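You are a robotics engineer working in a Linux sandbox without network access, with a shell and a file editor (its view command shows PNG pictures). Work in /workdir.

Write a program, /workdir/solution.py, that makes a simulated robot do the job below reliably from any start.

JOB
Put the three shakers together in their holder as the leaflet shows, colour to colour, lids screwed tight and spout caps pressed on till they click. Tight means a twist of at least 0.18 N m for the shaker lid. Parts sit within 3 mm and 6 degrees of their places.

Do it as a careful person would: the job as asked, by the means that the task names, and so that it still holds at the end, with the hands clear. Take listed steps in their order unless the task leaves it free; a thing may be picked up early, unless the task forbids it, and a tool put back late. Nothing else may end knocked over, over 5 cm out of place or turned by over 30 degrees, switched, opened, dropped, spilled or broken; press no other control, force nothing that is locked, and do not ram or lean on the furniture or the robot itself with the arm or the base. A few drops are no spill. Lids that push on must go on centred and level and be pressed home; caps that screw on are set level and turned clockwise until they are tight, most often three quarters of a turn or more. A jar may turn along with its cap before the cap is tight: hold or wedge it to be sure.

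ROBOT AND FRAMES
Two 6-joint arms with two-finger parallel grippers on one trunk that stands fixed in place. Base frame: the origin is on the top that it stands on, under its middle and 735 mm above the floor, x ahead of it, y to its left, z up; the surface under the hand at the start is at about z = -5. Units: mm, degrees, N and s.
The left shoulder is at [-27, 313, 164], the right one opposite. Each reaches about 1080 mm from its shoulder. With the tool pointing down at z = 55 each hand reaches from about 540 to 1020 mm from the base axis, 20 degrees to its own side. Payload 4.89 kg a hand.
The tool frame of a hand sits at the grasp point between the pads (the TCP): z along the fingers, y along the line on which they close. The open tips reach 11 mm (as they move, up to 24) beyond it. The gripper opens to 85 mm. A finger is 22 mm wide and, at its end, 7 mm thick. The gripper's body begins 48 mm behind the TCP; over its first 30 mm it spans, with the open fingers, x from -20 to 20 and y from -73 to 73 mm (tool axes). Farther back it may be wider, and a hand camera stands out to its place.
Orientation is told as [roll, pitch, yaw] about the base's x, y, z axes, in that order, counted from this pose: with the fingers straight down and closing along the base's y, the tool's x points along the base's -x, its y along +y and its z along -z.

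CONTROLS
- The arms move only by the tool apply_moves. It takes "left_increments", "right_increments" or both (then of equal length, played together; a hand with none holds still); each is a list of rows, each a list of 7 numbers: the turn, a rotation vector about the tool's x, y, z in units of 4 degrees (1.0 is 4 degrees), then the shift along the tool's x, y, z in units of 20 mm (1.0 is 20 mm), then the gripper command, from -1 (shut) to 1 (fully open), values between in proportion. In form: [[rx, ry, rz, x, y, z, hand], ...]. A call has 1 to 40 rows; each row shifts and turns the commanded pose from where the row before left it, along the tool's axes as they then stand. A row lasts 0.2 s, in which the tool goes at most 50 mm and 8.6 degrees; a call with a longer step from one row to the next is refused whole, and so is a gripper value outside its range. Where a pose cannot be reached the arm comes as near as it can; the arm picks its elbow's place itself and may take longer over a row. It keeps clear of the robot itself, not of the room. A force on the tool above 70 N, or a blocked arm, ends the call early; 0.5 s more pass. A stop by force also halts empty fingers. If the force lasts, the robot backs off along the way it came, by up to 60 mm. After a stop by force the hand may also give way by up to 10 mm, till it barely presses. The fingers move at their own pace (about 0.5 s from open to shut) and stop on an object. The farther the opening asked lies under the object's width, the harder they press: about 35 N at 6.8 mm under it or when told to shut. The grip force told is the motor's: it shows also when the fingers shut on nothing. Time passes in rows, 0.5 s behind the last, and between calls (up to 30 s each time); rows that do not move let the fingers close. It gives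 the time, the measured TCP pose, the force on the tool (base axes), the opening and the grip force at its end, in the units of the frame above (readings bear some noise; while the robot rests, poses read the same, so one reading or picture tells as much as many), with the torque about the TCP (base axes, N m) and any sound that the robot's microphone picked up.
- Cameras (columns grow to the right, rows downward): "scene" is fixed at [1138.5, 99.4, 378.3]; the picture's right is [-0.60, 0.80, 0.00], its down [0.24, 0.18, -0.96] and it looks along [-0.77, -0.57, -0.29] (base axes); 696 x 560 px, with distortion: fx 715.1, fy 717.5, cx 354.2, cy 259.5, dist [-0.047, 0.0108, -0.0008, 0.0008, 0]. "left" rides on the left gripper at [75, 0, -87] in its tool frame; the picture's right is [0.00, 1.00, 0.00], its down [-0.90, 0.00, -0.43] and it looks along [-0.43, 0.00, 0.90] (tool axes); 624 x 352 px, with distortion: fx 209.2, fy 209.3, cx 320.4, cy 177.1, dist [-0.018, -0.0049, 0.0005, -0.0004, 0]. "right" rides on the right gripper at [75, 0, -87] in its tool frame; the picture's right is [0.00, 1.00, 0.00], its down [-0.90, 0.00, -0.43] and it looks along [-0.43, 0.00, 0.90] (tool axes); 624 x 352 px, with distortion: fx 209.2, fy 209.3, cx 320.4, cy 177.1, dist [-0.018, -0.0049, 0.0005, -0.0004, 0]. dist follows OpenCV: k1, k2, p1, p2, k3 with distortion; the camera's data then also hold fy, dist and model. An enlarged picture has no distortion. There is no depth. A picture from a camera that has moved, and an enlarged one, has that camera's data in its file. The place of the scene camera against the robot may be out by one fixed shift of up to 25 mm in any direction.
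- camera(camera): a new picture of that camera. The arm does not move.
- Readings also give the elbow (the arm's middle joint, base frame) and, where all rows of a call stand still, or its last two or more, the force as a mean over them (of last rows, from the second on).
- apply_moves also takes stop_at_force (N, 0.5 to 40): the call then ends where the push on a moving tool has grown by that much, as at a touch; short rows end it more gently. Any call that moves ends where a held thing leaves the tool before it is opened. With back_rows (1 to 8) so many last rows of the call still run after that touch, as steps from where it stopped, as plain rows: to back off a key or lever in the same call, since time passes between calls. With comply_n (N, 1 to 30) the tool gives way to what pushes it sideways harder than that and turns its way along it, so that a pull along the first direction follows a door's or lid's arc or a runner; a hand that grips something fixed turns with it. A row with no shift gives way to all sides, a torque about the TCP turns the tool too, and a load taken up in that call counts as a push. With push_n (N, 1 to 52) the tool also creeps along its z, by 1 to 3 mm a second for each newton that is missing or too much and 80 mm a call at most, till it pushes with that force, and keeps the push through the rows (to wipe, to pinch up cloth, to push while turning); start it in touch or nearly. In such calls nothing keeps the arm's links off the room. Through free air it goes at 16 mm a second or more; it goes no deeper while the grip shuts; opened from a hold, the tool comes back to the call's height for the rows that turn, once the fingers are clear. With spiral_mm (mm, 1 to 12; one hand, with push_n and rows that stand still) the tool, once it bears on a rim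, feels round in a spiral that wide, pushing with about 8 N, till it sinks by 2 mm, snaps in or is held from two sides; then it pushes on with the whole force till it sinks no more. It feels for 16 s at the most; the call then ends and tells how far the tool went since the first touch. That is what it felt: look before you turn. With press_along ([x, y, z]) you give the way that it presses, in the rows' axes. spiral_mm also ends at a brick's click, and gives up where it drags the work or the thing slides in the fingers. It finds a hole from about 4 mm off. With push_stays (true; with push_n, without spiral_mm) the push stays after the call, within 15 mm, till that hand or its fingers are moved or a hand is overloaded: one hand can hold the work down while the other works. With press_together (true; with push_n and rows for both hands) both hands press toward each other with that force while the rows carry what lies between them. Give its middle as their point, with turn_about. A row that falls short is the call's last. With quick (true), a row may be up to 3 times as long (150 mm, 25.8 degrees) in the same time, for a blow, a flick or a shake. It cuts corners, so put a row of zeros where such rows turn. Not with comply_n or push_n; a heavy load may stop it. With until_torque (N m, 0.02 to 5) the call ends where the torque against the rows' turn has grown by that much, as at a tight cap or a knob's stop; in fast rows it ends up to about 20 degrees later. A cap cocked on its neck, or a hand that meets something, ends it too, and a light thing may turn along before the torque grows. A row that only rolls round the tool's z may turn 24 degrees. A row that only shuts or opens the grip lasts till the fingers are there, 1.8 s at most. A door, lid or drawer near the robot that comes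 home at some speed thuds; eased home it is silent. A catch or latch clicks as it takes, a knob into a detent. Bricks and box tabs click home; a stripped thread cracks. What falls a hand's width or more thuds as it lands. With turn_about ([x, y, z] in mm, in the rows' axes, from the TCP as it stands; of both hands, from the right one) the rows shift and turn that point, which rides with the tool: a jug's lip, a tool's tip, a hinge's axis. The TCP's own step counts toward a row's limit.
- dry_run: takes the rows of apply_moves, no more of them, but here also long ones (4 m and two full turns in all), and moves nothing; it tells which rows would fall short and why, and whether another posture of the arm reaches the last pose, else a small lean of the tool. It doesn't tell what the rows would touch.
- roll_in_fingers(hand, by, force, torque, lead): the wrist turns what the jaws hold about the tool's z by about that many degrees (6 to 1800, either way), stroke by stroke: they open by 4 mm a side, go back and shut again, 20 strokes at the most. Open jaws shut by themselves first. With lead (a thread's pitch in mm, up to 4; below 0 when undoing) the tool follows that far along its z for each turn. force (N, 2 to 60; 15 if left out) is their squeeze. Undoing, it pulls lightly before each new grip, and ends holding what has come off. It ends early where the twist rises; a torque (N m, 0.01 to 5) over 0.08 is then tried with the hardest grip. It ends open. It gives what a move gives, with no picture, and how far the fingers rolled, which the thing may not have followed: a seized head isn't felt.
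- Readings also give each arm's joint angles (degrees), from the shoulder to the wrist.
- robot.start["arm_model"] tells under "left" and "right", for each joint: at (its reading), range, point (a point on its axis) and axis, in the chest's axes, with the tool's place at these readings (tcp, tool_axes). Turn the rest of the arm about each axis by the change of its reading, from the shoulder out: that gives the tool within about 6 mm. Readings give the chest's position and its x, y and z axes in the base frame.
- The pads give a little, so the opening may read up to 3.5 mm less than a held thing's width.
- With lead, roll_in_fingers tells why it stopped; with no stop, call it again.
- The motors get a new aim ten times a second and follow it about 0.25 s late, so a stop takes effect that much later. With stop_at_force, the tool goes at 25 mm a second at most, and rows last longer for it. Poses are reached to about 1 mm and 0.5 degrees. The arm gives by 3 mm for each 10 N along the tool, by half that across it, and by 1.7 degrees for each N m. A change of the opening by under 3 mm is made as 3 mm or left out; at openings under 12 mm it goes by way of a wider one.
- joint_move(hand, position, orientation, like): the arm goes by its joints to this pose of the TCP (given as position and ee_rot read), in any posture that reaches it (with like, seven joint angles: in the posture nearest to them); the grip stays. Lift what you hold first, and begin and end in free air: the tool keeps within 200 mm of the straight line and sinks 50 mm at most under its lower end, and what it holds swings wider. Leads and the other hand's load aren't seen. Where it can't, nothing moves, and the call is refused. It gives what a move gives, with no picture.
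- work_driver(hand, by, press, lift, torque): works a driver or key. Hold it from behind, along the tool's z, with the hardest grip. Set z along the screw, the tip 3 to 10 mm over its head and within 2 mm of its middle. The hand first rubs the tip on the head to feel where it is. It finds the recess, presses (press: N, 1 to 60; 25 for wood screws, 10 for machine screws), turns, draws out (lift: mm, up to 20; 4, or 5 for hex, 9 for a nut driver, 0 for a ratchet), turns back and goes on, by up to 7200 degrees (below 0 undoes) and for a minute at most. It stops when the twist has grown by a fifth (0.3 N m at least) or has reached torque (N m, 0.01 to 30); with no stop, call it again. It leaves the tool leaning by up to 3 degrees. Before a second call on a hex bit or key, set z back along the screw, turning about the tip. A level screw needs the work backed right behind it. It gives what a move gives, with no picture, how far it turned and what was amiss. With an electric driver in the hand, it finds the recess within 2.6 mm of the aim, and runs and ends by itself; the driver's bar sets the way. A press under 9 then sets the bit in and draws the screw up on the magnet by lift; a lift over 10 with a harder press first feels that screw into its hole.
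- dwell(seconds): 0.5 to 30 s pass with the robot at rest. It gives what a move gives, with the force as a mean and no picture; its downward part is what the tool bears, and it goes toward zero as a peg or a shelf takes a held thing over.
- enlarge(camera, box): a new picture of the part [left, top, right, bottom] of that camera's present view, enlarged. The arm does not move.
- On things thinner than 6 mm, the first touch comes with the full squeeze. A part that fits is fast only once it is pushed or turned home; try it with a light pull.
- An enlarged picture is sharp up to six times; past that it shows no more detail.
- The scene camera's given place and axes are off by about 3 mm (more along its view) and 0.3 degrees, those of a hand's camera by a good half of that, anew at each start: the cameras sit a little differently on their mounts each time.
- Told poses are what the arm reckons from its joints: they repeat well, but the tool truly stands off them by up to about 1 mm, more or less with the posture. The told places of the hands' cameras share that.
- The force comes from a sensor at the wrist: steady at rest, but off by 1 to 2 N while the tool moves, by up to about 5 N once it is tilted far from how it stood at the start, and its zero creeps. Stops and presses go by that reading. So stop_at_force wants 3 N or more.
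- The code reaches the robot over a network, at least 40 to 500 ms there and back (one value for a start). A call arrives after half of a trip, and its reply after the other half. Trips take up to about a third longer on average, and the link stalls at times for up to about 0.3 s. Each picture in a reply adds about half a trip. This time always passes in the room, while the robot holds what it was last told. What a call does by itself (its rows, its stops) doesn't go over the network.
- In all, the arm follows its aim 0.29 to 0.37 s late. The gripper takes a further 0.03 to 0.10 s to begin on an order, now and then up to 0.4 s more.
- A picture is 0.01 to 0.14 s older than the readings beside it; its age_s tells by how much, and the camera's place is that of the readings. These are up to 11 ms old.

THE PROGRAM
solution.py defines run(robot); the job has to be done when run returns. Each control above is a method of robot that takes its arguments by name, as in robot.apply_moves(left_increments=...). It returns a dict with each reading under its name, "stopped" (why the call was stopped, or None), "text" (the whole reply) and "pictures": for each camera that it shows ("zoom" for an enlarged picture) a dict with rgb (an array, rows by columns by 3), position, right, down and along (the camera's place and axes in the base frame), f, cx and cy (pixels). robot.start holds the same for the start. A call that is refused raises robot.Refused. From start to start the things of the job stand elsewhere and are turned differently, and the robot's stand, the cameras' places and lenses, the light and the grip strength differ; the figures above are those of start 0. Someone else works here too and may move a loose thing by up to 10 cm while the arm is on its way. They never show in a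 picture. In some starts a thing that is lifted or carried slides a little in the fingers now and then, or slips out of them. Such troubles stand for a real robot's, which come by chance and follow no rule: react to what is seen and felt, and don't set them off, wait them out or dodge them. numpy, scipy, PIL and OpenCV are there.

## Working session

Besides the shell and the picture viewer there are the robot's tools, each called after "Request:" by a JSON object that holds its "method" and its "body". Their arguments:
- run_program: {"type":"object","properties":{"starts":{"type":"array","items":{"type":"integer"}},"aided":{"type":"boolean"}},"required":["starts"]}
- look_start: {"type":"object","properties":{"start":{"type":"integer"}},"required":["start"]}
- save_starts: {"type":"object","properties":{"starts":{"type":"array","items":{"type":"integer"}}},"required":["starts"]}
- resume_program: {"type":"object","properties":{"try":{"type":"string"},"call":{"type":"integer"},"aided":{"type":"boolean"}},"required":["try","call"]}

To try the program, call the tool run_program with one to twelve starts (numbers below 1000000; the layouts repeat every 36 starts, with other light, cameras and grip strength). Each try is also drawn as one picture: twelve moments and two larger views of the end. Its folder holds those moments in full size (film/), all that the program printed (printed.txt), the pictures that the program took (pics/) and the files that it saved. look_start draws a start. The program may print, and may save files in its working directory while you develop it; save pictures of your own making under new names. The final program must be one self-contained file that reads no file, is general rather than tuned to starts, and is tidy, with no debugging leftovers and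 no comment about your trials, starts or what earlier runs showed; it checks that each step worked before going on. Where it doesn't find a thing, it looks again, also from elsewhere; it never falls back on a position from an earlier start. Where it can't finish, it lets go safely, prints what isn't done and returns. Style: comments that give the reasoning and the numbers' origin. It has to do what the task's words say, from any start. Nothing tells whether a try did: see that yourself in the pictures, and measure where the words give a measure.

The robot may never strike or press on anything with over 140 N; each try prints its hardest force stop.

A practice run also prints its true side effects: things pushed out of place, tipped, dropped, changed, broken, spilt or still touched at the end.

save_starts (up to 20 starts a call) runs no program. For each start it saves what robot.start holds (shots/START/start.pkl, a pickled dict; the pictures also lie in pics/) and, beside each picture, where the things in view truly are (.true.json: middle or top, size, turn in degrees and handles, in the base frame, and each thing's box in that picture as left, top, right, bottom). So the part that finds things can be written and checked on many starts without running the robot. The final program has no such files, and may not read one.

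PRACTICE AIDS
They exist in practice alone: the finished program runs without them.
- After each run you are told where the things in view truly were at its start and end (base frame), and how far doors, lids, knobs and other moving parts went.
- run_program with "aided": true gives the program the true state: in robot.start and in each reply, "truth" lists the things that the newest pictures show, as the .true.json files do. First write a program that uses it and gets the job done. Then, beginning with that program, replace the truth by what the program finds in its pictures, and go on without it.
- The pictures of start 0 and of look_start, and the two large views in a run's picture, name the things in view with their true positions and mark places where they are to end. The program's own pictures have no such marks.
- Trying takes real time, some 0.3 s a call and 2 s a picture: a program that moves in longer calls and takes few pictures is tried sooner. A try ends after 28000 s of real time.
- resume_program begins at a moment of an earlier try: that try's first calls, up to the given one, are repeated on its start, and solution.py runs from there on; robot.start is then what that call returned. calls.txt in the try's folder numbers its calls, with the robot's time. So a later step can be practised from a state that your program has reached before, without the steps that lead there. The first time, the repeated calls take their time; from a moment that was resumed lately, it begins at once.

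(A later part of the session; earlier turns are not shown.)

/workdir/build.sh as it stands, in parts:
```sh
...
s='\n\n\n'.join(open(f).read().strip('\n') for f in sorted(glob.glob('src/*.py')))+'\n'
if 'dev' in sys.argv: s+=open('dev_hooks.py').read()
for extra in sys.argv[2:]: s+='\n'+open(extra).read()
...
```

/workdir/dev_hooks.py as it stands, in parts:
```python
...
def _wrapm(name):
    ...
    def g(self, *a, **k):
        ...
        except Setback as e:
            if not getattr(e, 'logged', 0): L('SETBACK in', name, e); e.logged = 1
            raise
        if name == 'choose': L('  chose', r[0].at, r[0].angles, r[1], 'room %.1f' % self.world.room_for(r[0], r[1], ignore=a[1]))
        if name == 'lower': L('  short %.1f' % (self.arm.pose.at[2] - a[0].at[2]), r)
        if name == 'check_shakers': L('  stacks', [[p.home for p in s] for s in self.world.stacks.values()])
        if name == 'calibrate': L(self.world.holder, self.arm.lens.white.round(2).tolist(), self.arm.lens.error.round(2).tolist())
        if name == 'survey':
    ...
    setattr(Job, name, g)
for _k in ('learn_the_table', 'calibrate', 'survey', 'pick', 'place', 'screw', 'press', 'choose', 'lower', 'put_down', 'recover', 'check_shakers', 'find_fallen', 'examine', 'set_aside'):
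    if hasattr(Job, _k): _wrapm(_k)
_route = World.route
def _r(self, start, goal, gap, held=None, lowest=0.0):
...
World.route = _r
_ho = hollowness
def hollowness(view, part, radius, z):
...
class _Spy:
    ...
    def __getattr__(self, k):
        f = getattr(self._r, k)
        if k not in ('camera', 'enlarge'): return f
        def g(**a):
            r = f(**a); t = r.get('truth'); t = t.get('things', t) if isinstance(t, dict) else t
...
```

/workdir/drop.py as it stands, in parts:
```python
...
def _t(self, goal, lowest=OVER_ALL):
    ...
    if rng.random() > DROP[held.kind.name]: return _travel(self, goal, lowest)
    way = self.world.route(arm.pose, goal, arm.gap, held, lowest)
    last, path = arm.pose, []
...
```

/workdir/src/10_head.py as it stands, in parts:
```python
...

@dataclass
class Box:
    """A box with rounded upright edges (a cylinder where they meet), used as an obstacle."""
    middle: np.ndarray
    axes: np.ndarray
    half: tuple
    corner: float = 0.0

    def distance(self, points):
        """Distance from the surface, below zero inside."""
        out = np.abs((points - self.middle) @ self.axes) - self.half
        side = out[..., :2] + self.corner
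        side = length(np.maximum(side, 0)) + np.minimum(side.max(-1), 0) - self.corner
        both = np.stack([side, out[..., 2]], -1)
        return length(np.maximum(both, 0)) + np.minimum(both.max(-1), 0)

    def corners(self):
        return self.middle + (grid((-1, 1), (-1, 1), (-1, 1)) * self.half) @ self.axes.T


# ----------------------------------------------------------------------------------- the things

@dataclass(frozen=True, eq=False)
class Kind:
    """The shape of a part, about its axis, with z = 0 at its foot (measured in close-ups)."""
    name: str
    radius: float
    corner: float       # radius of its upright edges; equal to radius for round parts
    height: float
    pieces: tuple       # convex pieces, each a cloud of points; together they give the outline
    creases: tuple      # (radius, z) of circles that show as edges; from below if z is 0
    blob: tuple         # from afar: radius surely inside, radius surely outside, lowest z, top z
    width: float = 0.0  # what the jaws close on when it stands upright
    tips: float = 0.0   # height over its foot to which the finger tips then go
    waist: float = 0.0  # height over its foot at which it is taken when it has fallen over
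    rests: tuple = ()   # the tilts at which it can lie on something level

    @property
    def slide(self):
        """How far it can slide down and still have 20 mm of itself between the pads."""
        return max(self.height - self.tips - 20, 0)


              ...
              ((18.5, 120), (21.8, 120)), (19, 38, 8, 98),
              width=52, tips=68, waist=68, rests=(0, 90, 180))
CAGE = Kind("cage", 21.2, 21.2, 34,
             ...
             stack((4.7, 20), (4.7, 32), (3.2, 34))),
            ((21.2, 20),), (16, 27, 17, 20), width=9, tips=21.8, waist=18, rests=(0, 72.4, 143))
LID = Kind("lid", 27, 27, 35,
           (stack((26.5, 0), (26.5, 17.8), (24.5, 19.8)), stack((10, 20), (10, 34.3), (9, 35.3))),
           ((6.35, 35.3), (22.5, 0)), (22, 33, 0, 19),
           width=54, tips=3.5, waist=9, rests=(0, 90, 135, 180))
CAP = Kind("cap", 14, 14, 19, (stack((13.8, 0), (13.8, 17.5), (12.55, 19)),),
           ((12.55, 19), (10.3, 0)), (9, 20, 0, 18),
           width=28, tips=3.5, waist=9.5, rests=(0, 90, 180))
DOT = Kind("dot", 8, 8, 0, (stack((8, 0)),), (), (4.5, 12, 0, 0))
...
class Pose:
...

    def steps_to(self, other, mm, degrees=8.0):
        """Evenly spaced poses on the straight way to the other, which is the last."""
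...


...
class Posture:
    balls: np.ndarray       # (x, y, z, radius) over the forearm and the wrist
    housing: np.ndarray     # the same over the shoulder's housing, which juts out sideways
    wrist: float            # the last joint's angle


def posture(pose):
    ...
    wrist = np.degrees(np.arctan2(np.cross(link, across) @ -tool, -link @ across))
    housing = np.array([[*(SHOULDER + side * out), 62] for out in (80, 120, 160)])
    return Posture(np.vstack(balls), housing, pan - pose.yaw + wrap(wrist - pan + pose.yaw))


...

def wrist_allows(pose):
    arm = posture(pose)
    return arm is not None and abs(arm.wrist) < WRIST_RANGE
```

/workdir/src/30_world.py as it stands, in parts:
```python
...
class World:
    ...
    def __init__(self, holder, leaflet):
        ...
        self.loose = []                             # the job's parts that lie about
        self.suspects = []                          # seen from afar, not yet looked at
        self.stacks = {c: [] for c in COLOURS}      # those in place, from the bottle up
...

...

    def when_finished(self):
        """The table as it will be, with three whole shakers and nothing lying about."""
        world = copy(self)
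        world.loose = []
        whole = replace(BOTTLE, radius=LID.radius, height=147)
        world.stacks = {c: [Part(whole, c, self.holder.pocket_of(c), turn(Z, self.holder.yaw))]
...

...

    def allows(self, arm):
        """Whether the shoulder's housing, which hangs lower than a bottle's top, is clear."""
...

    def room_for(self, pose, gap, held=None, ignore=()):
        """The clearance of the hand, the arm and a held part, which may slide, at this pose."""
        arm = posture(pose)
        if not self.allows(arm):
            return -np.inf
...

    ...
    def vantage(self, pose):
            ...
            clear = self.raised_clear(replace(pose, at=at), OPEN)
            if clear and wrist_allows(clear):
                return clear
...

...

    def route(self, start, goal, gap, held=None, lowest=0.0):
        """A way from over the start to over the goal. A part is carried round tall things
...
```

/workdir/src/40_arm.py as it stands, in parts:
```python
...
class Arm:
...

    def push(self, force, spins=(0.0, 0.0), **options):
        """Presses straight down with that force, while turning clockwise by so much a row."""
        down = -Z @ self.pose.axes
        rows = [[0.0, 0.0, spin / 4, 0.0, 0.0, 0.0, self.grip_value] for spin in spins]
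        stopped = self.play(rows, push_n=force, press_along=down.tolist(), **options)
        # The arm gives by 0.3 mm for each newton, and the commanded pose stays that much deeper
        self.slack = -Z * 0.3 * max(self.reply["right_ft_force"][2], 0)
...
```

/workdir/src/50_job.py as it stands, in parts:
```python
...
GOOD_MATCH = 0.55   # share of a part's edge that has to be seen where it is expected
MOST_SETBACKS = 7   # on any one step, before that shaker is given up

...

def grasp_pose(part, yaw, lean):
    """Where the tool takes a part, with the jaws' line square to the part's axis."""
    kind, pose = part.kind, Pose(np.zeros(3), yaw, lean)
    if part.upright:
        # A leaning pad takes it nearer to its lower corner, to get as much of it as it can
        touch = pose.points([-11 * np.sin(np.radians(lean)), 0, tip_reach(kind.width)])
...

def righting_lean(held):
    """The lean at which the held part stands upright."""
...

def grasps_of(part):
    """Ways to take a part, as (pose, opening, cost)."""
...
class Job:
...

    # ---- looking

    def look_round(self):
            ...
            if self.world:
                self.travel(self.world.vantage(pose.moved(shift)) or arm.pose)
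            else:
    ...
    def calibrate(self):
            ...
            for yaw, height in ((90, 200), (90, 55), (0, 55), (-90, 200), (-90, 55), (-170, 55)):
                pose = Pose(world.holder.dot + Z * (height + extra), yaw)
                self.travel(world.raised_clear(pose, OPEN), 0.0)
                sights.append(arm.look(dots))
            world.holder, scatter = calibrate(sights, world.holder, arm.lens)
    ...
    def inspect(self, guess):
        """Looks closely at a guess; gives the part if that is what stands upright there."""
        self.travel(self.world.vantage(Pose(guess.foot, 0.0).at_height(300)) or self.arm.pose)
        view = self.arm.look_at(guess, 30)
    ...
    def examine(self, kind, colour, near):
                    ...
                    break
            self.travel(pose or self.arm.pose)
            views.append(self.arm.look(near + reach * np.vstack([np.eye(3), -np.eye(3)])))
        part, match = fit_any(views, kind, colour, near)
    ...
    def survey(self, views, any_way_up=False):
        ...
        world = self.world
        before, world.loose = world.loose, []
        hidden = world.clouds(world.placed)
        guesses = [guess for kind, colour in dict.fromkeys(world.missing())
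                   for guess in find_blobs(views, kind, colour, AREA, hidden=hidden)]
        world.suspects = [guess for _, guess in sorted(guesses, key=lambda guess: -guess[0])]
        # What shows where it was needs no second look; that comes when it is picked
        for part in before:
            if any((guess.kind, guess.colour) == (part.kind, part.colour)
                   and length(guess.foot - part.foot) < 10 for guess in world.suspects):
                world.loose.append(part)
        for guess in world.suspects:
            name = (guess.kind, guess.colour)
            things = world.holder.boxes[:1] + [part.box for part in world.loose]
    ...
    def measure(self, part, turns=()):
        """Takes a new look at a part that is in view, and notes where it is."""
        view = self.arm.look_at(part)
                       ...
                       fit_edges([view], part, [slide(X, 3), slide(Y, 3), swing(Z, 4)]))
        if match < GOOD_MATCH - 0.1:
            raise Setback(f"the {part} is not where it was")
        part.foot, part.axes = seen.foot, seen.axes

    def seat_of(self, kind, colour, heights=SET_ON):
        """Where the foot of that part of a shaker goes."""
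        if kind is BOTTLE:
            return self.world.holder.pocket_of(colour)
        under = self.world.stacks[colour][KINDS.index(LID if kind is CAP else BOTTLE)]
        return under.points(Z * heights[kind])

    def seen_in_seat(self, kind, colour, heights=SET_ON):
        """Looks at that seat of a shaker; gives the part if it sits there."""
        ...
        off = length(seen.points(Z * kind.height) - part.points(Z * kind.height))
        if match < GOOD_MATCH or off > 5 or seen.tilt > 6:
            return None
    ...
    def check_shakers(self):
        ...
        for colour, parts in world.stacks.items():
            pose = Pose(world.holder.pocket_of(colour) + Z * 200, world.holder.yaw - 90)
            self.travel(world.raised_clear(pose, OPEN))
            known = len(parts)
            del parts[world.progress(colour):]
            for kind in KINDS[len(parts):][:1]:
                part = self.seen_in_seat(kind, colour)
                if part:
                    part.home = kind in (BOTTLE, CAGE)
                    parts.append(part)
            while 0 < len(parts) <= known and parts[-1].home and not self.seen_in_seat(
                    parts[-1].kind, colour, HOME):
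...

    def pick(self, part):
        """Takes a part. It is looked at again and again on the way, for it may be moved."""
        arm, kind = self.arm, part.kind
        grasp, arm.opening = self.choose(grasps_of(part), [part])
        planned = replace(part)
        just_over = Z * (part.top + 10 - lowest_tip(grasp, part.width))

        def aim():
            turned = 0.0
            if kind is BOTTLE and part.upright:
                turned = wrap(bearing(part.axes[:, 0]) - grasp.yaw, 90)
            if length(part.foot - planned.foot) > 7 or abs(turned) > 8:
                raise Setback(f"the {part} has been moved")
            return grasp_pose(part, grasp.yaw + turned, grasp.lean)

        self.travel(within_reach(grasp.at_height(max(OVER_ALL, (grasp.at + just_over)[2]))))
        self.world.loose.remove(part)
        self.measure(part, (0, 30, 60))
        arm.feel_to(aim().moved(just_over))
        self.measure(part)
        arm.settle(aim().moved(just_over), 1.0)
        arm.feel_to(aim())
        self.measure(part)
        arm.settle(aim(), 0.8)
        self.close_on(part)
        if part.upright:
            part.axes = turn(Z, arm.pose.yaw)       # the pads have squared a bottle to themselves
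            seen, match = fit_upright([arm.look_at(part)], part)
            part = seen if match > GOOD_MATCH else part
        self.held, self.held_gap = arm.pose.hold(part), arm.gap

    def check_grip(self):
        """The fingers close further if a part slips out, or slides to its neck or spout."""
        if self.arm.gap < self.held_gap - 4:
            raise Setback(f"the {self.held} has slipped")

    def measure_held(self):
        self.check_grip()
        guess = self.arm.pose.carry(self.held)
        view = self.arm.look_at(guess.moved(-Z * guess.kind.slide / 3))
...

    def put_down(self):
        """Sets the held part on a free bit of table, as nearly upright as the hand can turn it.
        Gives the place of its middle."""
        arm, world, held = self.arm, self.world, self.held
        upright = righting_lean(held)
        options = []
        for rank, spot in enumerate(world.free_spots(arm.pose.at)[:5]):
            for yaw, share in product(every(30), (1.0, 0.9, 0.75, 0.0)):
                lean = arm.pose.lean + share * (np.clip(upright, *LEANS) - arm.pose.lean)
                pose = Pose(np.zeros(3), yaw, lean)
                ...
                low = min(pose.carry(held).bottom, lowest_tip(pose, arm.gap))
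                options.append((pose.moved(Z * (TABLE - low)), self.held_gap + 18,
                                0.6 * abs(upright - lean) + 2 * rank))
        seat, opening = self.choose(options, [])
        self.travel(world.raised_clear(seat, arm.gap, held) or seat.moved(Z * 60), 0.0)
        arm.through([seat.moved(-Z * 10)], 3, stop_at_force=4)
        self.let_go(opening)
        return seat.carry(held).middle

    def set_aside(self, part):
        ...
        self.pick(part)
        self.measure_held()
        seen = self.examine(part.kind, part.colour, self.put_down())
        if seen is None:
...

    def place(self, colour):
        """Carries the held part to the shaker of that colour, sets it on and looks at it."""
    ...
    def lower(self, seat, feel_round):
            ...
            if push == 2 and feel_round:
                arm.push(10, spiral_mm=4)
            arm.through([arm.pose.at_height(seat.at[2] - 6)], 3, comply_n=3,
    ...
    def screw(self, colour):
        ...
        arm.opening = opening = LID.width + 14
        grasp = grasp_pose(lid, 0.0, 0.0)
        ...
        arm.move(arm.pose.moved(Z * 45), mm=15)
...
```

```bash
cd /workdir; python3 - <<'E'
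import glob,re,numpy as np
D={}
for f in glob.glob('runs/020_*/log.txt'):
    L=open(f).read().splitlines(); last=''
    for i,l in enumerate(L):
        w=l.split()
        if len(w)>1 and w[1] in('place','screw','check_shakers'): last=w[1]
        m=re.search(r'seen_in_seat \w+ (\w+) foot \[.*\] d \[(.*)\] tilt ([\d.]+) m ([\d.]+)',l)
        if m and float(m.group(4))>.55 and 'seen_in_seat' not in L[i-1][:40] or (m and float(m.group(4))>.55 and float(m.group(3))>0):
            d=[float(x) for x in m.group(2).split()]
            D.setdefault((m.group(1),last),[]).append((np.hypot(*d[:2]),d[2],float(m.group(3)),float(m.group(4))))
for k,v in sorted(D.items()):
    v=np.array(v); print(k,len(v),'xy',np.percentile(v[:,0],[50,100]).round(1),'dz',np.percentile(v[:,1],[0,5,50,95,100]).round(1),'tilt',np.percentile(v[:,2],[50,100]).round(1),'m',np.percentile(v[:,3],[0,5,50]).round(2))
E
```

```text
('bottle', 'check_shakers') 98 xy [4.  5.9] dz [-2.2 -1.9 -1.2 -0.4  0.3] tilt [1.5 2.2] m [0.85 0.86 0.91]
('bottle', 'place') 25 xy [1.2 5.8] dz [-1.2 -1.1 -0.1  0.2  0.2] tilt [0.3 2.3] m [0.83 0.84 0.88]
('cage', 'check_shakers') 90 xy [0.5 1.3] dz [-0.5 -0.3  0.   0.4  0.6] tilt [0.6 1.5] m [0.98 0.99 1.  ]
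('cage', 'place') 24 xy [0.7 1.5] dz [-0.5 -0.5 -0.2  0.1  0.2] tilt [1.4 2.1] m [0.97 0.97 0.99]
('lid', 'check_shakers') 68 xy [1.  1.8] dz [0.2 0.3 0.9 1.2 1.4] tilt [0.6 0.9] m [0.77 0.77 0.8 ]
('lid', 'place') 23 xy [0.8 2. ] dz [-0.3 -0.3  0.3  0.6  0.7] tilt [0.4 0.5] m [0.7  0.73 0.8 ]
('lid', 'screw') 23 xy [1.1 1.8] dz [0.2 0.3 0.7 0.9 1.1] tilt [0.3 0.5] m [0.78 0.78 0.8 ]
```

```bash
cd /workdir; rm -rf src_v3; cp -r src src_v3; python3 - <<'E'
import re
def sub(path, old, new):
    s=open(path).read(); assert s.count(old)==1,(path,old[:60],s.count(old)); open(path,'w').write(s.replace(old,new))
H,W,A,J='src/10_head.py','src/30_world.py','src/40_arm.py','src/50_job.py'
# ---- head
sub(H,"    waist: float = 0.0  # height over its foot at which it is taken when it has fallen over\n",
      "    waists: tuple = ()  # heights over its foot at which it is taken when it has fallen over\n")
sub(H,"waist=68,","waists=(68, 85, 45, 25),")
sub(H,"width=9, tips=21.8, waist=18, rests=(0, 72.4, 143))","\n            width=9, tips=21.8, waists=(18,), rests=(0, 72.4, 143))")
sub(H,"(16, 27, 17, 20), \n","(16, 27, 17, 20),\n")
sub(H,"waist=9,","waists=(9,),")
sub(H,"waist=9.5,","waists=(9.5,),")
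sub(H,"""    housing: np.ndarray     # the same over the shoulder's housing, which juts out sideways
""","""    pan: float              # the first joint's angle
""")
sub(H,"""    housing = np.array([[*(SHOULDER + side * out), 62] for out in (80, 120, 160)])
    return Posture(np.vstack(balls), housing, pan""","""    return Posture(np.vstack(balls), pan, pan""")
sub(H,"""

def wrist_allows(pose):
    arm = posture(pose)
    return arm is not None and abs(arm.wrist) < WRIST_RANGE""","""

def allowed(pose, least_pan):
    \"\"\"Whether the pose is within the wrist's range and the room left to the shoulder.\"\"\"
    arm = posture(pose)
    return arm is not None and abs(arm.wrist) < WRIST_RANGE and arm.pan >= least_pan""")
sub(H,'''    def steps_to(self''','''    def resembles(self, other):
        """Whether the fingers stand about the same, whichever of them is which."""
        _, jaws, along = np.diag(self.axes.T @ other.axes)
        return length(self.at - other.at) < 10 and min(abs(jaws), along) > np.cos(np.radians(12))

    def steps_to(self''')
# ---- world
sub(W,'''    def when_finished(self):
        """The table as it will be, with three whole shakers and nothing lying about."""
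        world = copy(self)
        world.loose = []
''','''    def without(self, parts):
        """The table as it would be with these loose parts gone."""
        world = copy(self)
        world.loose = [part for part in self.loose if part not in parts]
        return world

    def when_finished(self):
        """The table as it will be, with three whole shakers and nothing lying about."""
        world = self.without(self.loose)
''')
sub(W,"# seen from afar, not yet looked at","# bottles seen from afar, not yet looked at")
s=open(W).read()
i=s.index("    def allows(self, arm):"); j=s.index("    def room_for(")
s=s[:i]+'''    def least_pan(self):
        """How far to the right the shoulder may swing. Its housing, a drum of radius 62 that
        juts out to the left, hangs lower than a bottle's top."""
        pans = np.arange(-120, 60)
        drum = SHOULDER + np.array([np.outer((80, 120, 160), heading(pan + 90)) for pan in pans])
        blocked = [pans[part.box.distance(drum).min(1) < 62 + 3]
                   for part in self.loose + self.suspects if part.kind is BOTTLE]
        return np.concatenate([pans[:1], *blocked]).max() + 1

'''+s[j:]
s=s.replace("if not self.allows(arm):","if arm is None:").replace("if clear and wrist_allows(clear):","if clear and allowed(clear, self.least_pan()):")
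i=s.index("    def route(self")
s=s[:i]+'''    def routes(self, start, goal, gap, held, lowest):
        """Ways from over the start to over the goal, the best first. A part is carried round
        tall things rather than over them where that is not far, so that it has not far to fall."""
        least_pan = min(self.least_pan(), posture(within_reach(start)).pan) - 1

        def way_by(*corners):
            way = self.way_through([start, *corners, goal], gap, held, lowest)
            return way if way and all(posture(pose).pan >= least_pan for pose in way) else None

        straight = way_by()
        if straight:
            z = [pose.at[2] for pose in straight]
            if not held or max(z) < max(z[0], z[-1], start.at[2] + 55) + 10:
                yield straight
        aside = heading(bearing(goal.at - start.at) + 90)
        ways = [way_by(start.toward(goal, share).moved(aside * mm))
                for share in (0.25, 0.75) for mm in (-170, -85, 85, 170)]
        floor = min(start.at[2], goal.at[2]) + 20
        yield from sorted(filter(None, [straight] + ways),
                          key=lambda way: sum(max(pose.at[2] - floor, 20) ** 2 for pose in way))
'''
open(W,'w').write(s)
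# ---- arm
sub(A,'''    def push(self, force, spins=(0.0, 0.0), **options):
        """Presses straight down with that force, while turning clockwise by so much a row."""
        down = -Z @ self.pose.axes
        rows = [[0.0, 0.0, spin / 4, 0.0, 0.0, 0.0, self.grip_value] for spin in spins]
        stopped = self.play(rows, push_n=force, press_along=down.tolist(), **options)
''','''    def push(self, force, rows, spin=0.0, shift=(0, 0, 0), **options):
        """Presses straight down with that force for so many rows, each of which turns clockwise
        by spin and moves by shift."""
        axes = self.pose.axes
        row = [0.0, 0.0, spin / 4, *(shift @ axes / 20).tolist(), self.grip_value]
        stopped = self.play([row] * rows, push_n=force, press_along=(-Z @ axes).tolist(), **options)
''')
# ---- job
s=open(J).read()
i=s.index("def grasp_pose("); j=s.index("def righting_lean(")
s=s[:i]+'''def standing_grasp(part, yaw, lean):
    """Where the tool takes a part that stands upright."""
    pose = Pose(np.zeros(3), yaw, lean)
    # A leaning pad takes it nearer to its lower corner, to get as much of it as it can
    touch = pose.points([-11 * np.sin(np.radians(lean)), 0, tip_reach(part.width)])
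    pose = pose.moved(part.foot - touch)
    return pose.moved(Z * (part.foot[2] + part.kind.tips - lowest_tip(pose, part.width)))


def fallen_grasp(part, yaw, lean, waist):
    """Where the tool takes a fallen part, with the jaws' line square to the part's axis."""
    pose = Pose(np.zeros(3), yaw, lean)
    touch = pose.points([0, 0, tip_reach(part.width) - part.kind.radius / 2])
    pose = pose.moved(part.points(Z * waist) - touch)
    return pose.moved(Z * max(max(part.bottom, TABLE) + 3 - lowest_tip(pose, part.width), 0))


'''+s[j:]
i=s.index("def grasps_of("); j=s.index("    # ---- looking")
s=s[:i]+'''@dataclass
class Option:
    """A way for the hand to take, touch or set down something."""
    pose: Pose
    opening: float
    cost: float = 0.0       # how many mm of room it is worth giving up to avoid it
    room: float = -50.0

    @property
    def cramped(self):
        """Parts and poses are known to about 1 mm each."""
        return self.room < 2

    @property
    def merit(self):
        return min(self.room, 16) - self.cost - 50 * self.cramped


def grasps_of(part):
    """The options for taking a part."""
    if part.upright:
        # Upright if it can; the camera sees a held part better from above than from its side
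        yaws = every(90, bearing(part.axes[:, 0])) if part.kind is BOTTLE else every(15)
        ways = [(standing_grasp(part, yaw, lean), 0.4 * abs(lean) + 3 * (lean < 0))
                for yaw in yaws for lean in (0, 10, -10, 18, -18, 25, -25, 32, -32, 40)]
    else:
        # Leaning such that it can then be turned as far toward upright as possible
        round_about = part.kind is not BOTTLE and not 8 < part.tilt < 172
        yaws = every(30 if round_about else 180, bearing(part.axes[:, 2]))
        ways = []
        for yaw, lean, waist in product(yaws, np.linspace(*LEANS, 11), part.kind.waists):
            pose = fallen_grasp(part, yaw, lean, waist)
            end = righting_lean(pose.hold(part))
            ways.append((pose, 0.3 * abs(end - np.clip(end, *LEANS)) + 0.05 * abs(lean)
                         + 0.4 * abs(waist - part.kind.waists[0])))
    return [Option(pose, part.width + 2 * play, cost + extra)
            for pose, cost in ways for play, extra in ((9, 0), (4, 4))]


def ranked(world, options, ignore):
    """The options that leave room for the hand, also on its way down; the best first.
    Things are taken some 3 mm larger than they are, so that much overlap may still do."""
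    def rank(options, heights):
        for option in options:
            way = [option.pose] + [within_reach(option.pose.moved(Z * up)) for up in heights]
            option.room = min(world.room_for(pose, option.opening, ignore=ignore) for pose in way)
        return sorted((o for o in options if o.room > -3), key=lambda option: -option.merit)

    least_pan = world.least_pan()
    return rank(rank([o for o in options if allowed(o.pose, least_pan)], ())[:60], (25, 50, 90))


def best_grasp(world, part):
    return [*ranked(world, grasps_of(part), [part]), Option(None, 0.0)][0]


class Job:
    def __init__(self, robot):
        self.arm = Arm(robot)
        self.world = None
        self.held = None        # the part in the fingers, in the tool's frame
        self.held_gap = 0.0     # the opening with which it was taken
        self.in_doubt = None    # the part that was last gone for
        self.failed = []        # grasps that did not work
        self.rounds = 0         # how often the table has been looked over

    # ---- moving about

    def travel(self, goal, lowest=OVER_ALL):
        """Up, across and down to the goal; by default over all that someone could have moved."""
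        arm, held = self.arm, self.held
        for way in self.world.routes(arm.pose, goal, arm.gap if held else arm.opening, held, lowest):
            if arm.reaches(way[::len(way) // 30 + 1] + [way[-1], goal]):
                # The repeated poses let the arm, which lags, catch up at the corners
                across = way if held else way[::2]
                arm.move(way[0], *across, way[-1], way[-1], goal, mm=30 if held else 48)
                return
        raise Setback("there is no clear way")

    def go_near(self, pose, lowest=OVER_ALL):
        """Goes to a place to look from, or as near to it as is safe."""
        pose = self.world.vantage(pose)
        if pose:
            self.travel(pose, lowest)

    def choose(self, options, ignore):
        """The roomiest option for its cost that the arm can get to."""
        now = self.arm.pose
        for option in options:
            option.cost += 0.008 * abs(option.pose.yaw - now.yaw)
            option.cost += 8 * sum(option.pose.resembles(pose) for pose in self.failed)
        for option in ranked(self.world, options, ignore):
            # Near the shoulder the arm meets itself, which only the robot can tell. It is asked
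            # with 10 mm to spare, after turning the wrist where that is easy.
            pose, spare = option.pose, -10 * heading(bearing(option.pose.at - SHOULDER))
            way = [replace(now.toward(pose, k / 3), at=SHOULDER + [500, 0, 90]) for k in range(4)]
            way += [within_reach(pose.moved(Z * up)).moved(spare) for up in (150, 100, 50, 0)]
            if self.arm.reaches(way + [pose]):
                return option
        raise Setback("the hand has no room there")

'''+s[j:]
def rep(old,new):
    global s
    assert s.count(old)==1,(old[:70],s.count(old)); s=s.replace(old,new)
rep("self.travel(self.world.vantage(pose.moved(shift)) or arm.pose)","self.go_near(pose.moved(shift))")
rep("""                pose = Pose(world.holder.dot + Z * (height + extra), yaw)
                self.travel(world.raised_clear(pose, OPEN), 0.0)
""","""                self.go_near(Pose(world.holder.dot + Z * (height + extra), yaw), 0.0)
""")
rep("self.travel(self.world.vantage(Pose(guess.foot, 0.0).at_height(300)) or self.arm.pose)","self.go_near(Pose(guess.foot, 0.0).at_height(300))")
rep("            self.travel(pose or self.arm.pose)\n","            if pose:\n                self.travel(pose)\n")
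rep("""        before, world.loose = world.loose, []
""","""        before, world.loose = world.without([self.in_doubt]).loose, []
""")
rep("""        world.suspects = [guess for _, guess in sorted(guesses, key=lambda guess: -guess[0])]
""","""        guesses = [guess for _, guess in sorted(guesses, key=lambda guess: -guess[0])]
        world.suspects = [*{g.colour: g for g in guesses[::-1] if g.kind is BOTTLE}.values()]
""")
rep("< 10 for guess in world.suspects):","< 10 for guess in guesses):")
rep("        for guess in world.suspects:\n","        for guess in guesses:\n")
rep('''        """Takes a new look at a part that is in view, and notes where it is."""''','''        """Takes a new look at a part and notes where it is; says whether it showed."""''')
rep('''        if match < GOOD_MATCH - 0.1:
            raise Setback(f"the {part} is not where it was")
        part.foot, part.axes = seen.foot, seen.axes
''','''        if match > FAIR_MATCH:
            part.foot, part.axes = seen.foot, seen.axes
        return match > FAIR_MATCH

    def find_again(self, part, near):
        """Looks for a part that has just been shifted, and notes where it is."""
        self.world.loose = self.world.without([part]).loose
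        seen = self.examine(part.kind, part.colour, near)
        if seen is None:
            raise Setback(f"the {part} does not show where it was left")
        part.foot, part.axes = seen.foot, seen.axes
        self.world.loose.append(part)
''')
rep("MOST_SETBACKS = 7 ","FAIR_MATCH = 0.45   # the same between the fingers, which shade it\nMOST_SETBACKS = 7 ")
rep("def seen_in_seat(self, kind, colour, heights=SET_ON):","def seen_in_seat(self, kind, colour, heights=SET_ON, within=5.0):")
rep("off > 5 or","off > within or")
rep("""            pose = Pose(world.holder.pocket_of(colour) + Z * 200, world.holder.yaw - 90)
            self.travel(world.raised_clear(pose, OPEN))
""","""            self.go_near(Pose(world.holder.pocket_of(colour) + Z * 200, world.holder.yaw - 90))
""")
rep("""                part = self.seen_in_seat(kind, colour)
                if part:
""","""                part = self.seen_in_seat(kind, colour)
                if part is None and kind is LID:
                    part = self.seen_in_seat(kind, colour, HOME)
                if part:
""")
i=s.index("    def pick(self"); j=s.index("        if part.upright:\n            part.axes = turn(Z")
s=s[:i]+'''    def pick(self, part):
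        """Takes a part. It is looked at again and again on the way, for it may be moved."""
        arm = self.arm

        def aim():
            """The grasp, shifted and turned as the part has been since it was planned."""
            turned = wrap(bearing((part.axes @ planned.axes.T)[:, 0]), 90)
            if length(part.middle - planned.middle) > 7 or abs(turned) > 8:
                return None
            at = part.middle + turn(Z, turned) @ (grasp.pose.at - planned.middle)
            return replace(grasp.pose, at=at, yaw=grasp.pose.yaw + turned)

        def new_aim(needed=True):
            if (not self.measure(part) and needed) or aim() is None:
                raise Setback(f"the {part} is not where it was")
            return aim()

        self.free(part)
        self.in_doubt = part
        for _ in range(2):
            grasp, planned = self.choose(grasps_of(part), [part]), replace(part)
            just_over = Z * (part.top + 10 - lowest_tip(grasp.pose, part.width))
            over = grasp.pose.moved(just_over)
            arm.opening = grasp.opening
            self.travel(within_reach(over.at_height(max(OVER_ALL, over.at[2]))))
            shows = self.measure(part, (0, 30, 60))
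            if aim():
                break
        if not shows or aim() is None:
            raise Setback(f"the {part} is not where it was")
        self.failed.append(grasp.pose)      # till it has worked
        arm.feel_to(aim().moved(just_over))
        arm.settle(new_aim().moved(just_over), 1.0)
        arm.feel_to(aim())
        arm.settle(new_aim(needed=False), 0.8)      # here the hand may hide most of it
        self.close_on(part)
        self.failed.pop()
        self.world.loose.remove(part)
'''+s[j:]
rep('''    def measure_held(self):
        self.check_grip()''','''    def measure_held(self):
        """Notes how the part lies in the fingers; says whether it showed."""
        self.check_grip()''')
rep('''        if match < GOOD_MATCH - 0.1:
            raise Setback(f"the {guess} does not show in the fingers as it was taken")
        self.held = view.hand.hold(seen)
''','''        if match > FAIR_MATCH:
            self.held = view.hand.hold(seen)
        return match > FAIR_MATCH
''')
rep('''    def put_down(self):''','''    def set_down(self, opening=OPEN):
        """Lowers the held part, if there is one, till it touches, and lets go."""
        arm = self.arm
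        if self.holding:
            drop = arm.pose.carry(self.held).bottom - TABLE + 10
            arm.through([arm.pose.moved(-Z * drop)], 3, stop_at_force=4)
            self.let_go(opening)

    def put_down(self):''')
rep('''    def check_grip(self):''','''    @property
    def holding(self):
        return self.held is not None and self.arm.gap > 3

    def check_grip(self):''')
i=s.index("                options.append((pose.moved(Z * (TABLE - low))"); j=s.index("    def place(self")
s=s[:i]+'''                options.append(Option(pose.moved(Z * (TABLE - low)), self.held_gap + 18,
                                      0.6 * abs(upright - lean) + 2 * rank))
        seat = self.choose(options, [])
        self.travel(world.raised_clear(seat.pose, arm.gap, held) or seat.pose.moved(Z * 60), 0.0)
        self.set_down(seat.opening)
        return seat.pose.carry(held).middle

    def set_aside(self, part):
        """Moves a part to a free bit of table, righting it as far as can be in one go."""
        self.pick(part)
        self.measure_held()
        self.find_again(part, self.put_down())

    def touch(self, point, depth, ignore):
        """Brings the shut finger tips down on a point, or at most so much deeper, till they
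        touch. Gives the pose in which they are at the point."""
        arm = self.arm
        poses = [Pose(point, yaw, lean) for yaw in every(15) for lean in (0, 15, 30)]
        pose = self.choose([Option(pose.moved(point - pose.points(Z * tip_reach(0))), 0.0,
                                   2 * pose.lean) for pose in poses], ignore).pose
        arm.grip(0)
        self.travel(pose.moved(Z * 16))
        arm.settle(pose.moved(Z * 8), 0.8)
        arm.through([pose.moved(-Z * depth)], 2, stop_at_force=4)
        return pose

    def drag(self, part):
        """Bears lightly on a part and draws it 40 mm the way that is most open."""
        def openness(way):
            return sum(self.world.distances(part.moved(way * share).balls[:, :3], [part]).min()
                       for share in (0.25, 0.5, 1.0))

        way = max((40 * heading(angle) for angle in range(0, 360, 15)), key=openness)
        self.in_doubt = part
        self.touch(np.array([*part.middle[:2], part.top]), part.top - part.middle[2], [part])
        self.arm.push(5, 10, shift=way / 10)
        self.arm.move(self.arm.pose.moved(Z * 40), mm=15)
        self.arm.grip(OPEN)
        self.find_again(part, part.middle + way)

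    def free(self, part):
        """Makes room for the fingers round a part: sets aside a neighbour that hems it in, or
        else draws it away from what cannot be moved."""
        world = self.world
        for _ in range(3):
            if not best_grasp(world, part).cramped:
                return
            others = sorted(world.without([part]).loose,
                            key=lambda other: other.box.distance(part.middle))
            movable = [other for other in others[:3] if not best_grasp(world, other).cramped]
            if not best_grasp(world.without(movable), part).cramped:
                self.set_aside(max(movable, key=lambda other: best_grasp(world.without([other]),
                                                                         part).merit))
            elif not (part.kind is BOTTLE and part.upright):    # which would tip over
                self.drag(part)

    def make_room(self):
        """Sets aside the parts that the shakers would box in, as between holder and leaflet."""
        world = self.world
        for part in list(world.loose):
            if part.kind is not BOTTLE and world.holder.boxes[0].distance(part.middle) < 70:
                now = best_grasp(world.without(world.loose), part).merit
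                if best_grasp(world.when_finished(), part).merit < min(6, now - 3):
                    self.set_aside(part)

'''+s[j:]
rep('''        seat, opening = self.choose(
            [(place_pose(self.held, foot, yaw), kind.width + 2 * play, cost)
             for yaw in every(90 if kind is BOTTLE else 15, world.holder.yaw)
             for play, cost in ((7, 0), (3, 4))], world.stacks[colour])
        just_over = Z * (OVERLAP[kind] + 5)
''','''        option = self.choose([Option(place_pose(self.held, foot, yaw), kind.width + 2 * play, cost)
                              for yaw in every(90 if kind is BOTTLE else 15, world.holder.yaw)
                              for play, cost in ((7, 0), (3, 4))], world.stacks[colour])
        seat, just_over = option.pose, Z * (OVERLAP[kind] + 5)
''')
rep('''            self.measure_held()
            seat = place''','''            if not self.measure_held():
                raise Setback(f"the {self.held} does not show in the fingers as it was taken")
            seat = place''')
rep('''        self.let_go(opening)
        part = self.seen_in_seat''','''        self.let_go(option.opening)
        part = self.seen_in_seat''')
rep("arm.push(10, spiral_mm=4)","arm.push(10, 2, spiral_mm=4)")
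rep("grasp = grasp_pose(lid, 0.0, 0.0)","grasp = standing_grasp(lid, 0.0, 0.0)")
rep("        seen = self.seen_in_seat(LID, colour, HOME)\n","        # A lid that jams at the thread's start stands 5 higher than one that is home\n        seen = self.seen_in_seat(LID, colour, HOME, within=3.3)\n")
rep("arm.push(6, [spin] * int(min(40, (148 - arm.wrist) / spin)), until_torque=0.12)","arm.push(6, int(min(40, (148 - arm.wrist) / spin)), spin, until_torque=0.12)")
i=s.index("        top = cap.points(Z * (CAP.height + tip_reach(0)))"); j=s.index("        loose_by =")
s=s[:i]+'''        arm.sounds.clear()
        pose = self.touch(cap.points(Z * CAP.height), 5, self.world.stacks[colour])
'''+s[j:]
rep("arm.push(force, [0.0] * 6)","arm.push(force, 6)")
rep('''        if kind is BOTTLE:
            self.make_room()
        if len(world.stacks''','''        if len(world.stacks''')
rep('''                part = part if part.upright else self.set_aside(part)
''','''                if not part.upright:
                    self.set_aside(part)
''')
rep('''        if self.held and arm.gap > 3:
            self.put_down()''','''        if self.holding:
            self.put_down()''')
rep('''                else:
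                    self.advance(step[1])''','''                else:
                    if step[0] == 0 and setbacks[step] < MOST_SETBACKS - 2:
                        self.make_room()
                    self.advance(step[1])''')
rep("for stage in (job.do_all, job.clear_the_hand):","for stage in (job.do_all, job.clear_the_hand, job.set_down):")
open(J,'w').write(s)

# dev hooks
D='dev_hooks.py'
sub(D,"L('  chose', r[0].at, r[0].angles, r[1], 'room %.1f' % self.world.room_for(r[0], r[1], ignore=a[1]))","L('  chose', r.pose.at, r.pose.angles, r.opening, 'room %.1f cost %.1f' % (r.room, r.cost))")
sub(D,"            if not getattr(e, 'logged', 0): L('SETBACK in', name, e); e.logged = 1\n","""            if not getattr(e, 'logged', 0):
                L('SETBACK in', name, e); e.logged = 1
                if 'room' in str(e) or 'clear way' in str(e):
                    L('  dry:', _dry[0][:260]); w = self.world; enc = lambda p: (p.kind.name, p.colour, p.foot, p.axes)
                    pickle.dump(dict(holder=vars(w.holder), leaflet=[vars(b) for b in w.leaflet], loose=[enc(p) for p in w.loose], stacks={c: [enc(p) for p in s] for c, s in w.stacks.items()}, clutter=w.clutter and w.clutter.data, pose=(self.arm.pose.at, *self.arm.pose.angles), held=self.held and enc(self.held)), open(f'world{_n[0]}.pkl', 'wb')); L('  dumped', _n[0])
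""")
sub(D,"'examine', 'set_aside'):","'examine', 'set_aside', 'drag'):")
s=open(D).read()
i=s.index("_route = World.route"); j=s.index("_ho = hollowness")
s=s[:i]+"_dry = ['']\n"+s[j:]
s=s.replace("""        if k not in ('camera', 'enlarge'): return f
""","""        if k == 'dry_run':
            def d(**a):
                r = f(**a)
                if 'every row is in reach' not in r['text']: _dry[0] = r['text']; L('   dry', sys._getframe(2).f_code.co_name, len(a['right_increments']), r['text'][28:170].replace('\\n', ' '))
                return r
            return d
        if k not in ('camera', 'enlarge'): return f
""")
open(D,'w').write(s)
sub('drop.py',"way = self.world.route(arm.pose, goal, arm.gap, held, lowest)","way = next(self.world.routes(arm.pose, goal, arm.gap, held, lowest))")
E
./build.sh dev drop.py; awk 'length>100{print FILENAME": "FNR}' src/*.py; grep -n "grasp_pose\|wrist_allows\|\.allows\|\.route(" src/*.py
```

```text
src/50_job.py: 132
```

```bash
cd /workdir; python3 - <<'E'
def sub(path, old, new):
    s=open(path).read(); assert s.count(old)==1,(path,old[:60],s.count(old)); open(path,'w').write(s.replace(old,new))
H,W,A,J='src/10_head.py','src/30_world.py','src/40_arm.py','src/50_job.py'
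s=open(W).read()
i=s.index("        least_pan = min(self.least_pan()"); j=s.index("        if straight:\n")
s=s[:i]+"        straight = self.way_through([start, goal], gap, held, lowest)\n"+s[j:]
s=s.replace("""        ways = [way_by(start.toward(goal, share).moved(aside * mm))
""","""        ways = [self.way_through([start, start.toward(goal, share).moved(aside * mm), goal],
                                 gap, held, lowest)
""")
open(W,'w').write(s)
sub(J,"""        arm, held = self.arm, self.held
        for way in self.world.routes(arm.pose, goal, arm.gap if held else arm.opening, held, lowest):
            if arm.reaches(way[::len(way) // 30 + 1] + [way[-1], goal]):
""","""        arm, world, held = self.arm, self.world, self.held
        least_pan = min(world.least_pan(), arm.pan) - 2
        for way in world.routes(arm.pose, goal, arm.gap if held else arm.opening, held, lowest):
            if (all(posture(pose).pan > least_pan for pose in way)
                    and arm.reaches(way[::len(way) // 30 + 1] + [way[-1], goal])):
""")
sub(A,'''    @property
    def wrist(self):''','''    @property
    def pan(self):
        return self.reply["right_joint angles"][0]

    @property
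    def wrist(self):''')
E
./build.sh dev drop.py; awk 'length>100{print FILENAME": "FNR}' src/*.py
cat > t10.py <<'E'
from devview import *
import time
h=Holder(np.array([566.2,-459.9,31.]),0.,('blue','green','red')); w=World(h,None)
ax=turn(Y,90); p=Part(BOTTLE,'blue',np.array([515,-416,21.])-ax[:,2]*60,ax); w.loose=[p]
t=time.time(); b=best_grasp(w,p); print(b,time.time()-t)
q=Part(BOTTLE,'red',np.array([227,-403,-5.])); w.loose.append(q); print(w.least_pan()); print(best_grasp(w,q))
q.foot=np.array([269,-367,-5.]); print(w.least_pan())
E
python3 t10.py
```

```text
Option(pose=None, opening=0.0, cost=0.0, room=-50.0) 0.16522693634033203
-58
Option(pose=Pose(at=array([ 227.        , -403.        ,   83.64729723]), yaw=np.float64(-180.0), lean=0, roll=0.0), opening=70, cost=0.0, room=106.22632496035166)
-61
```

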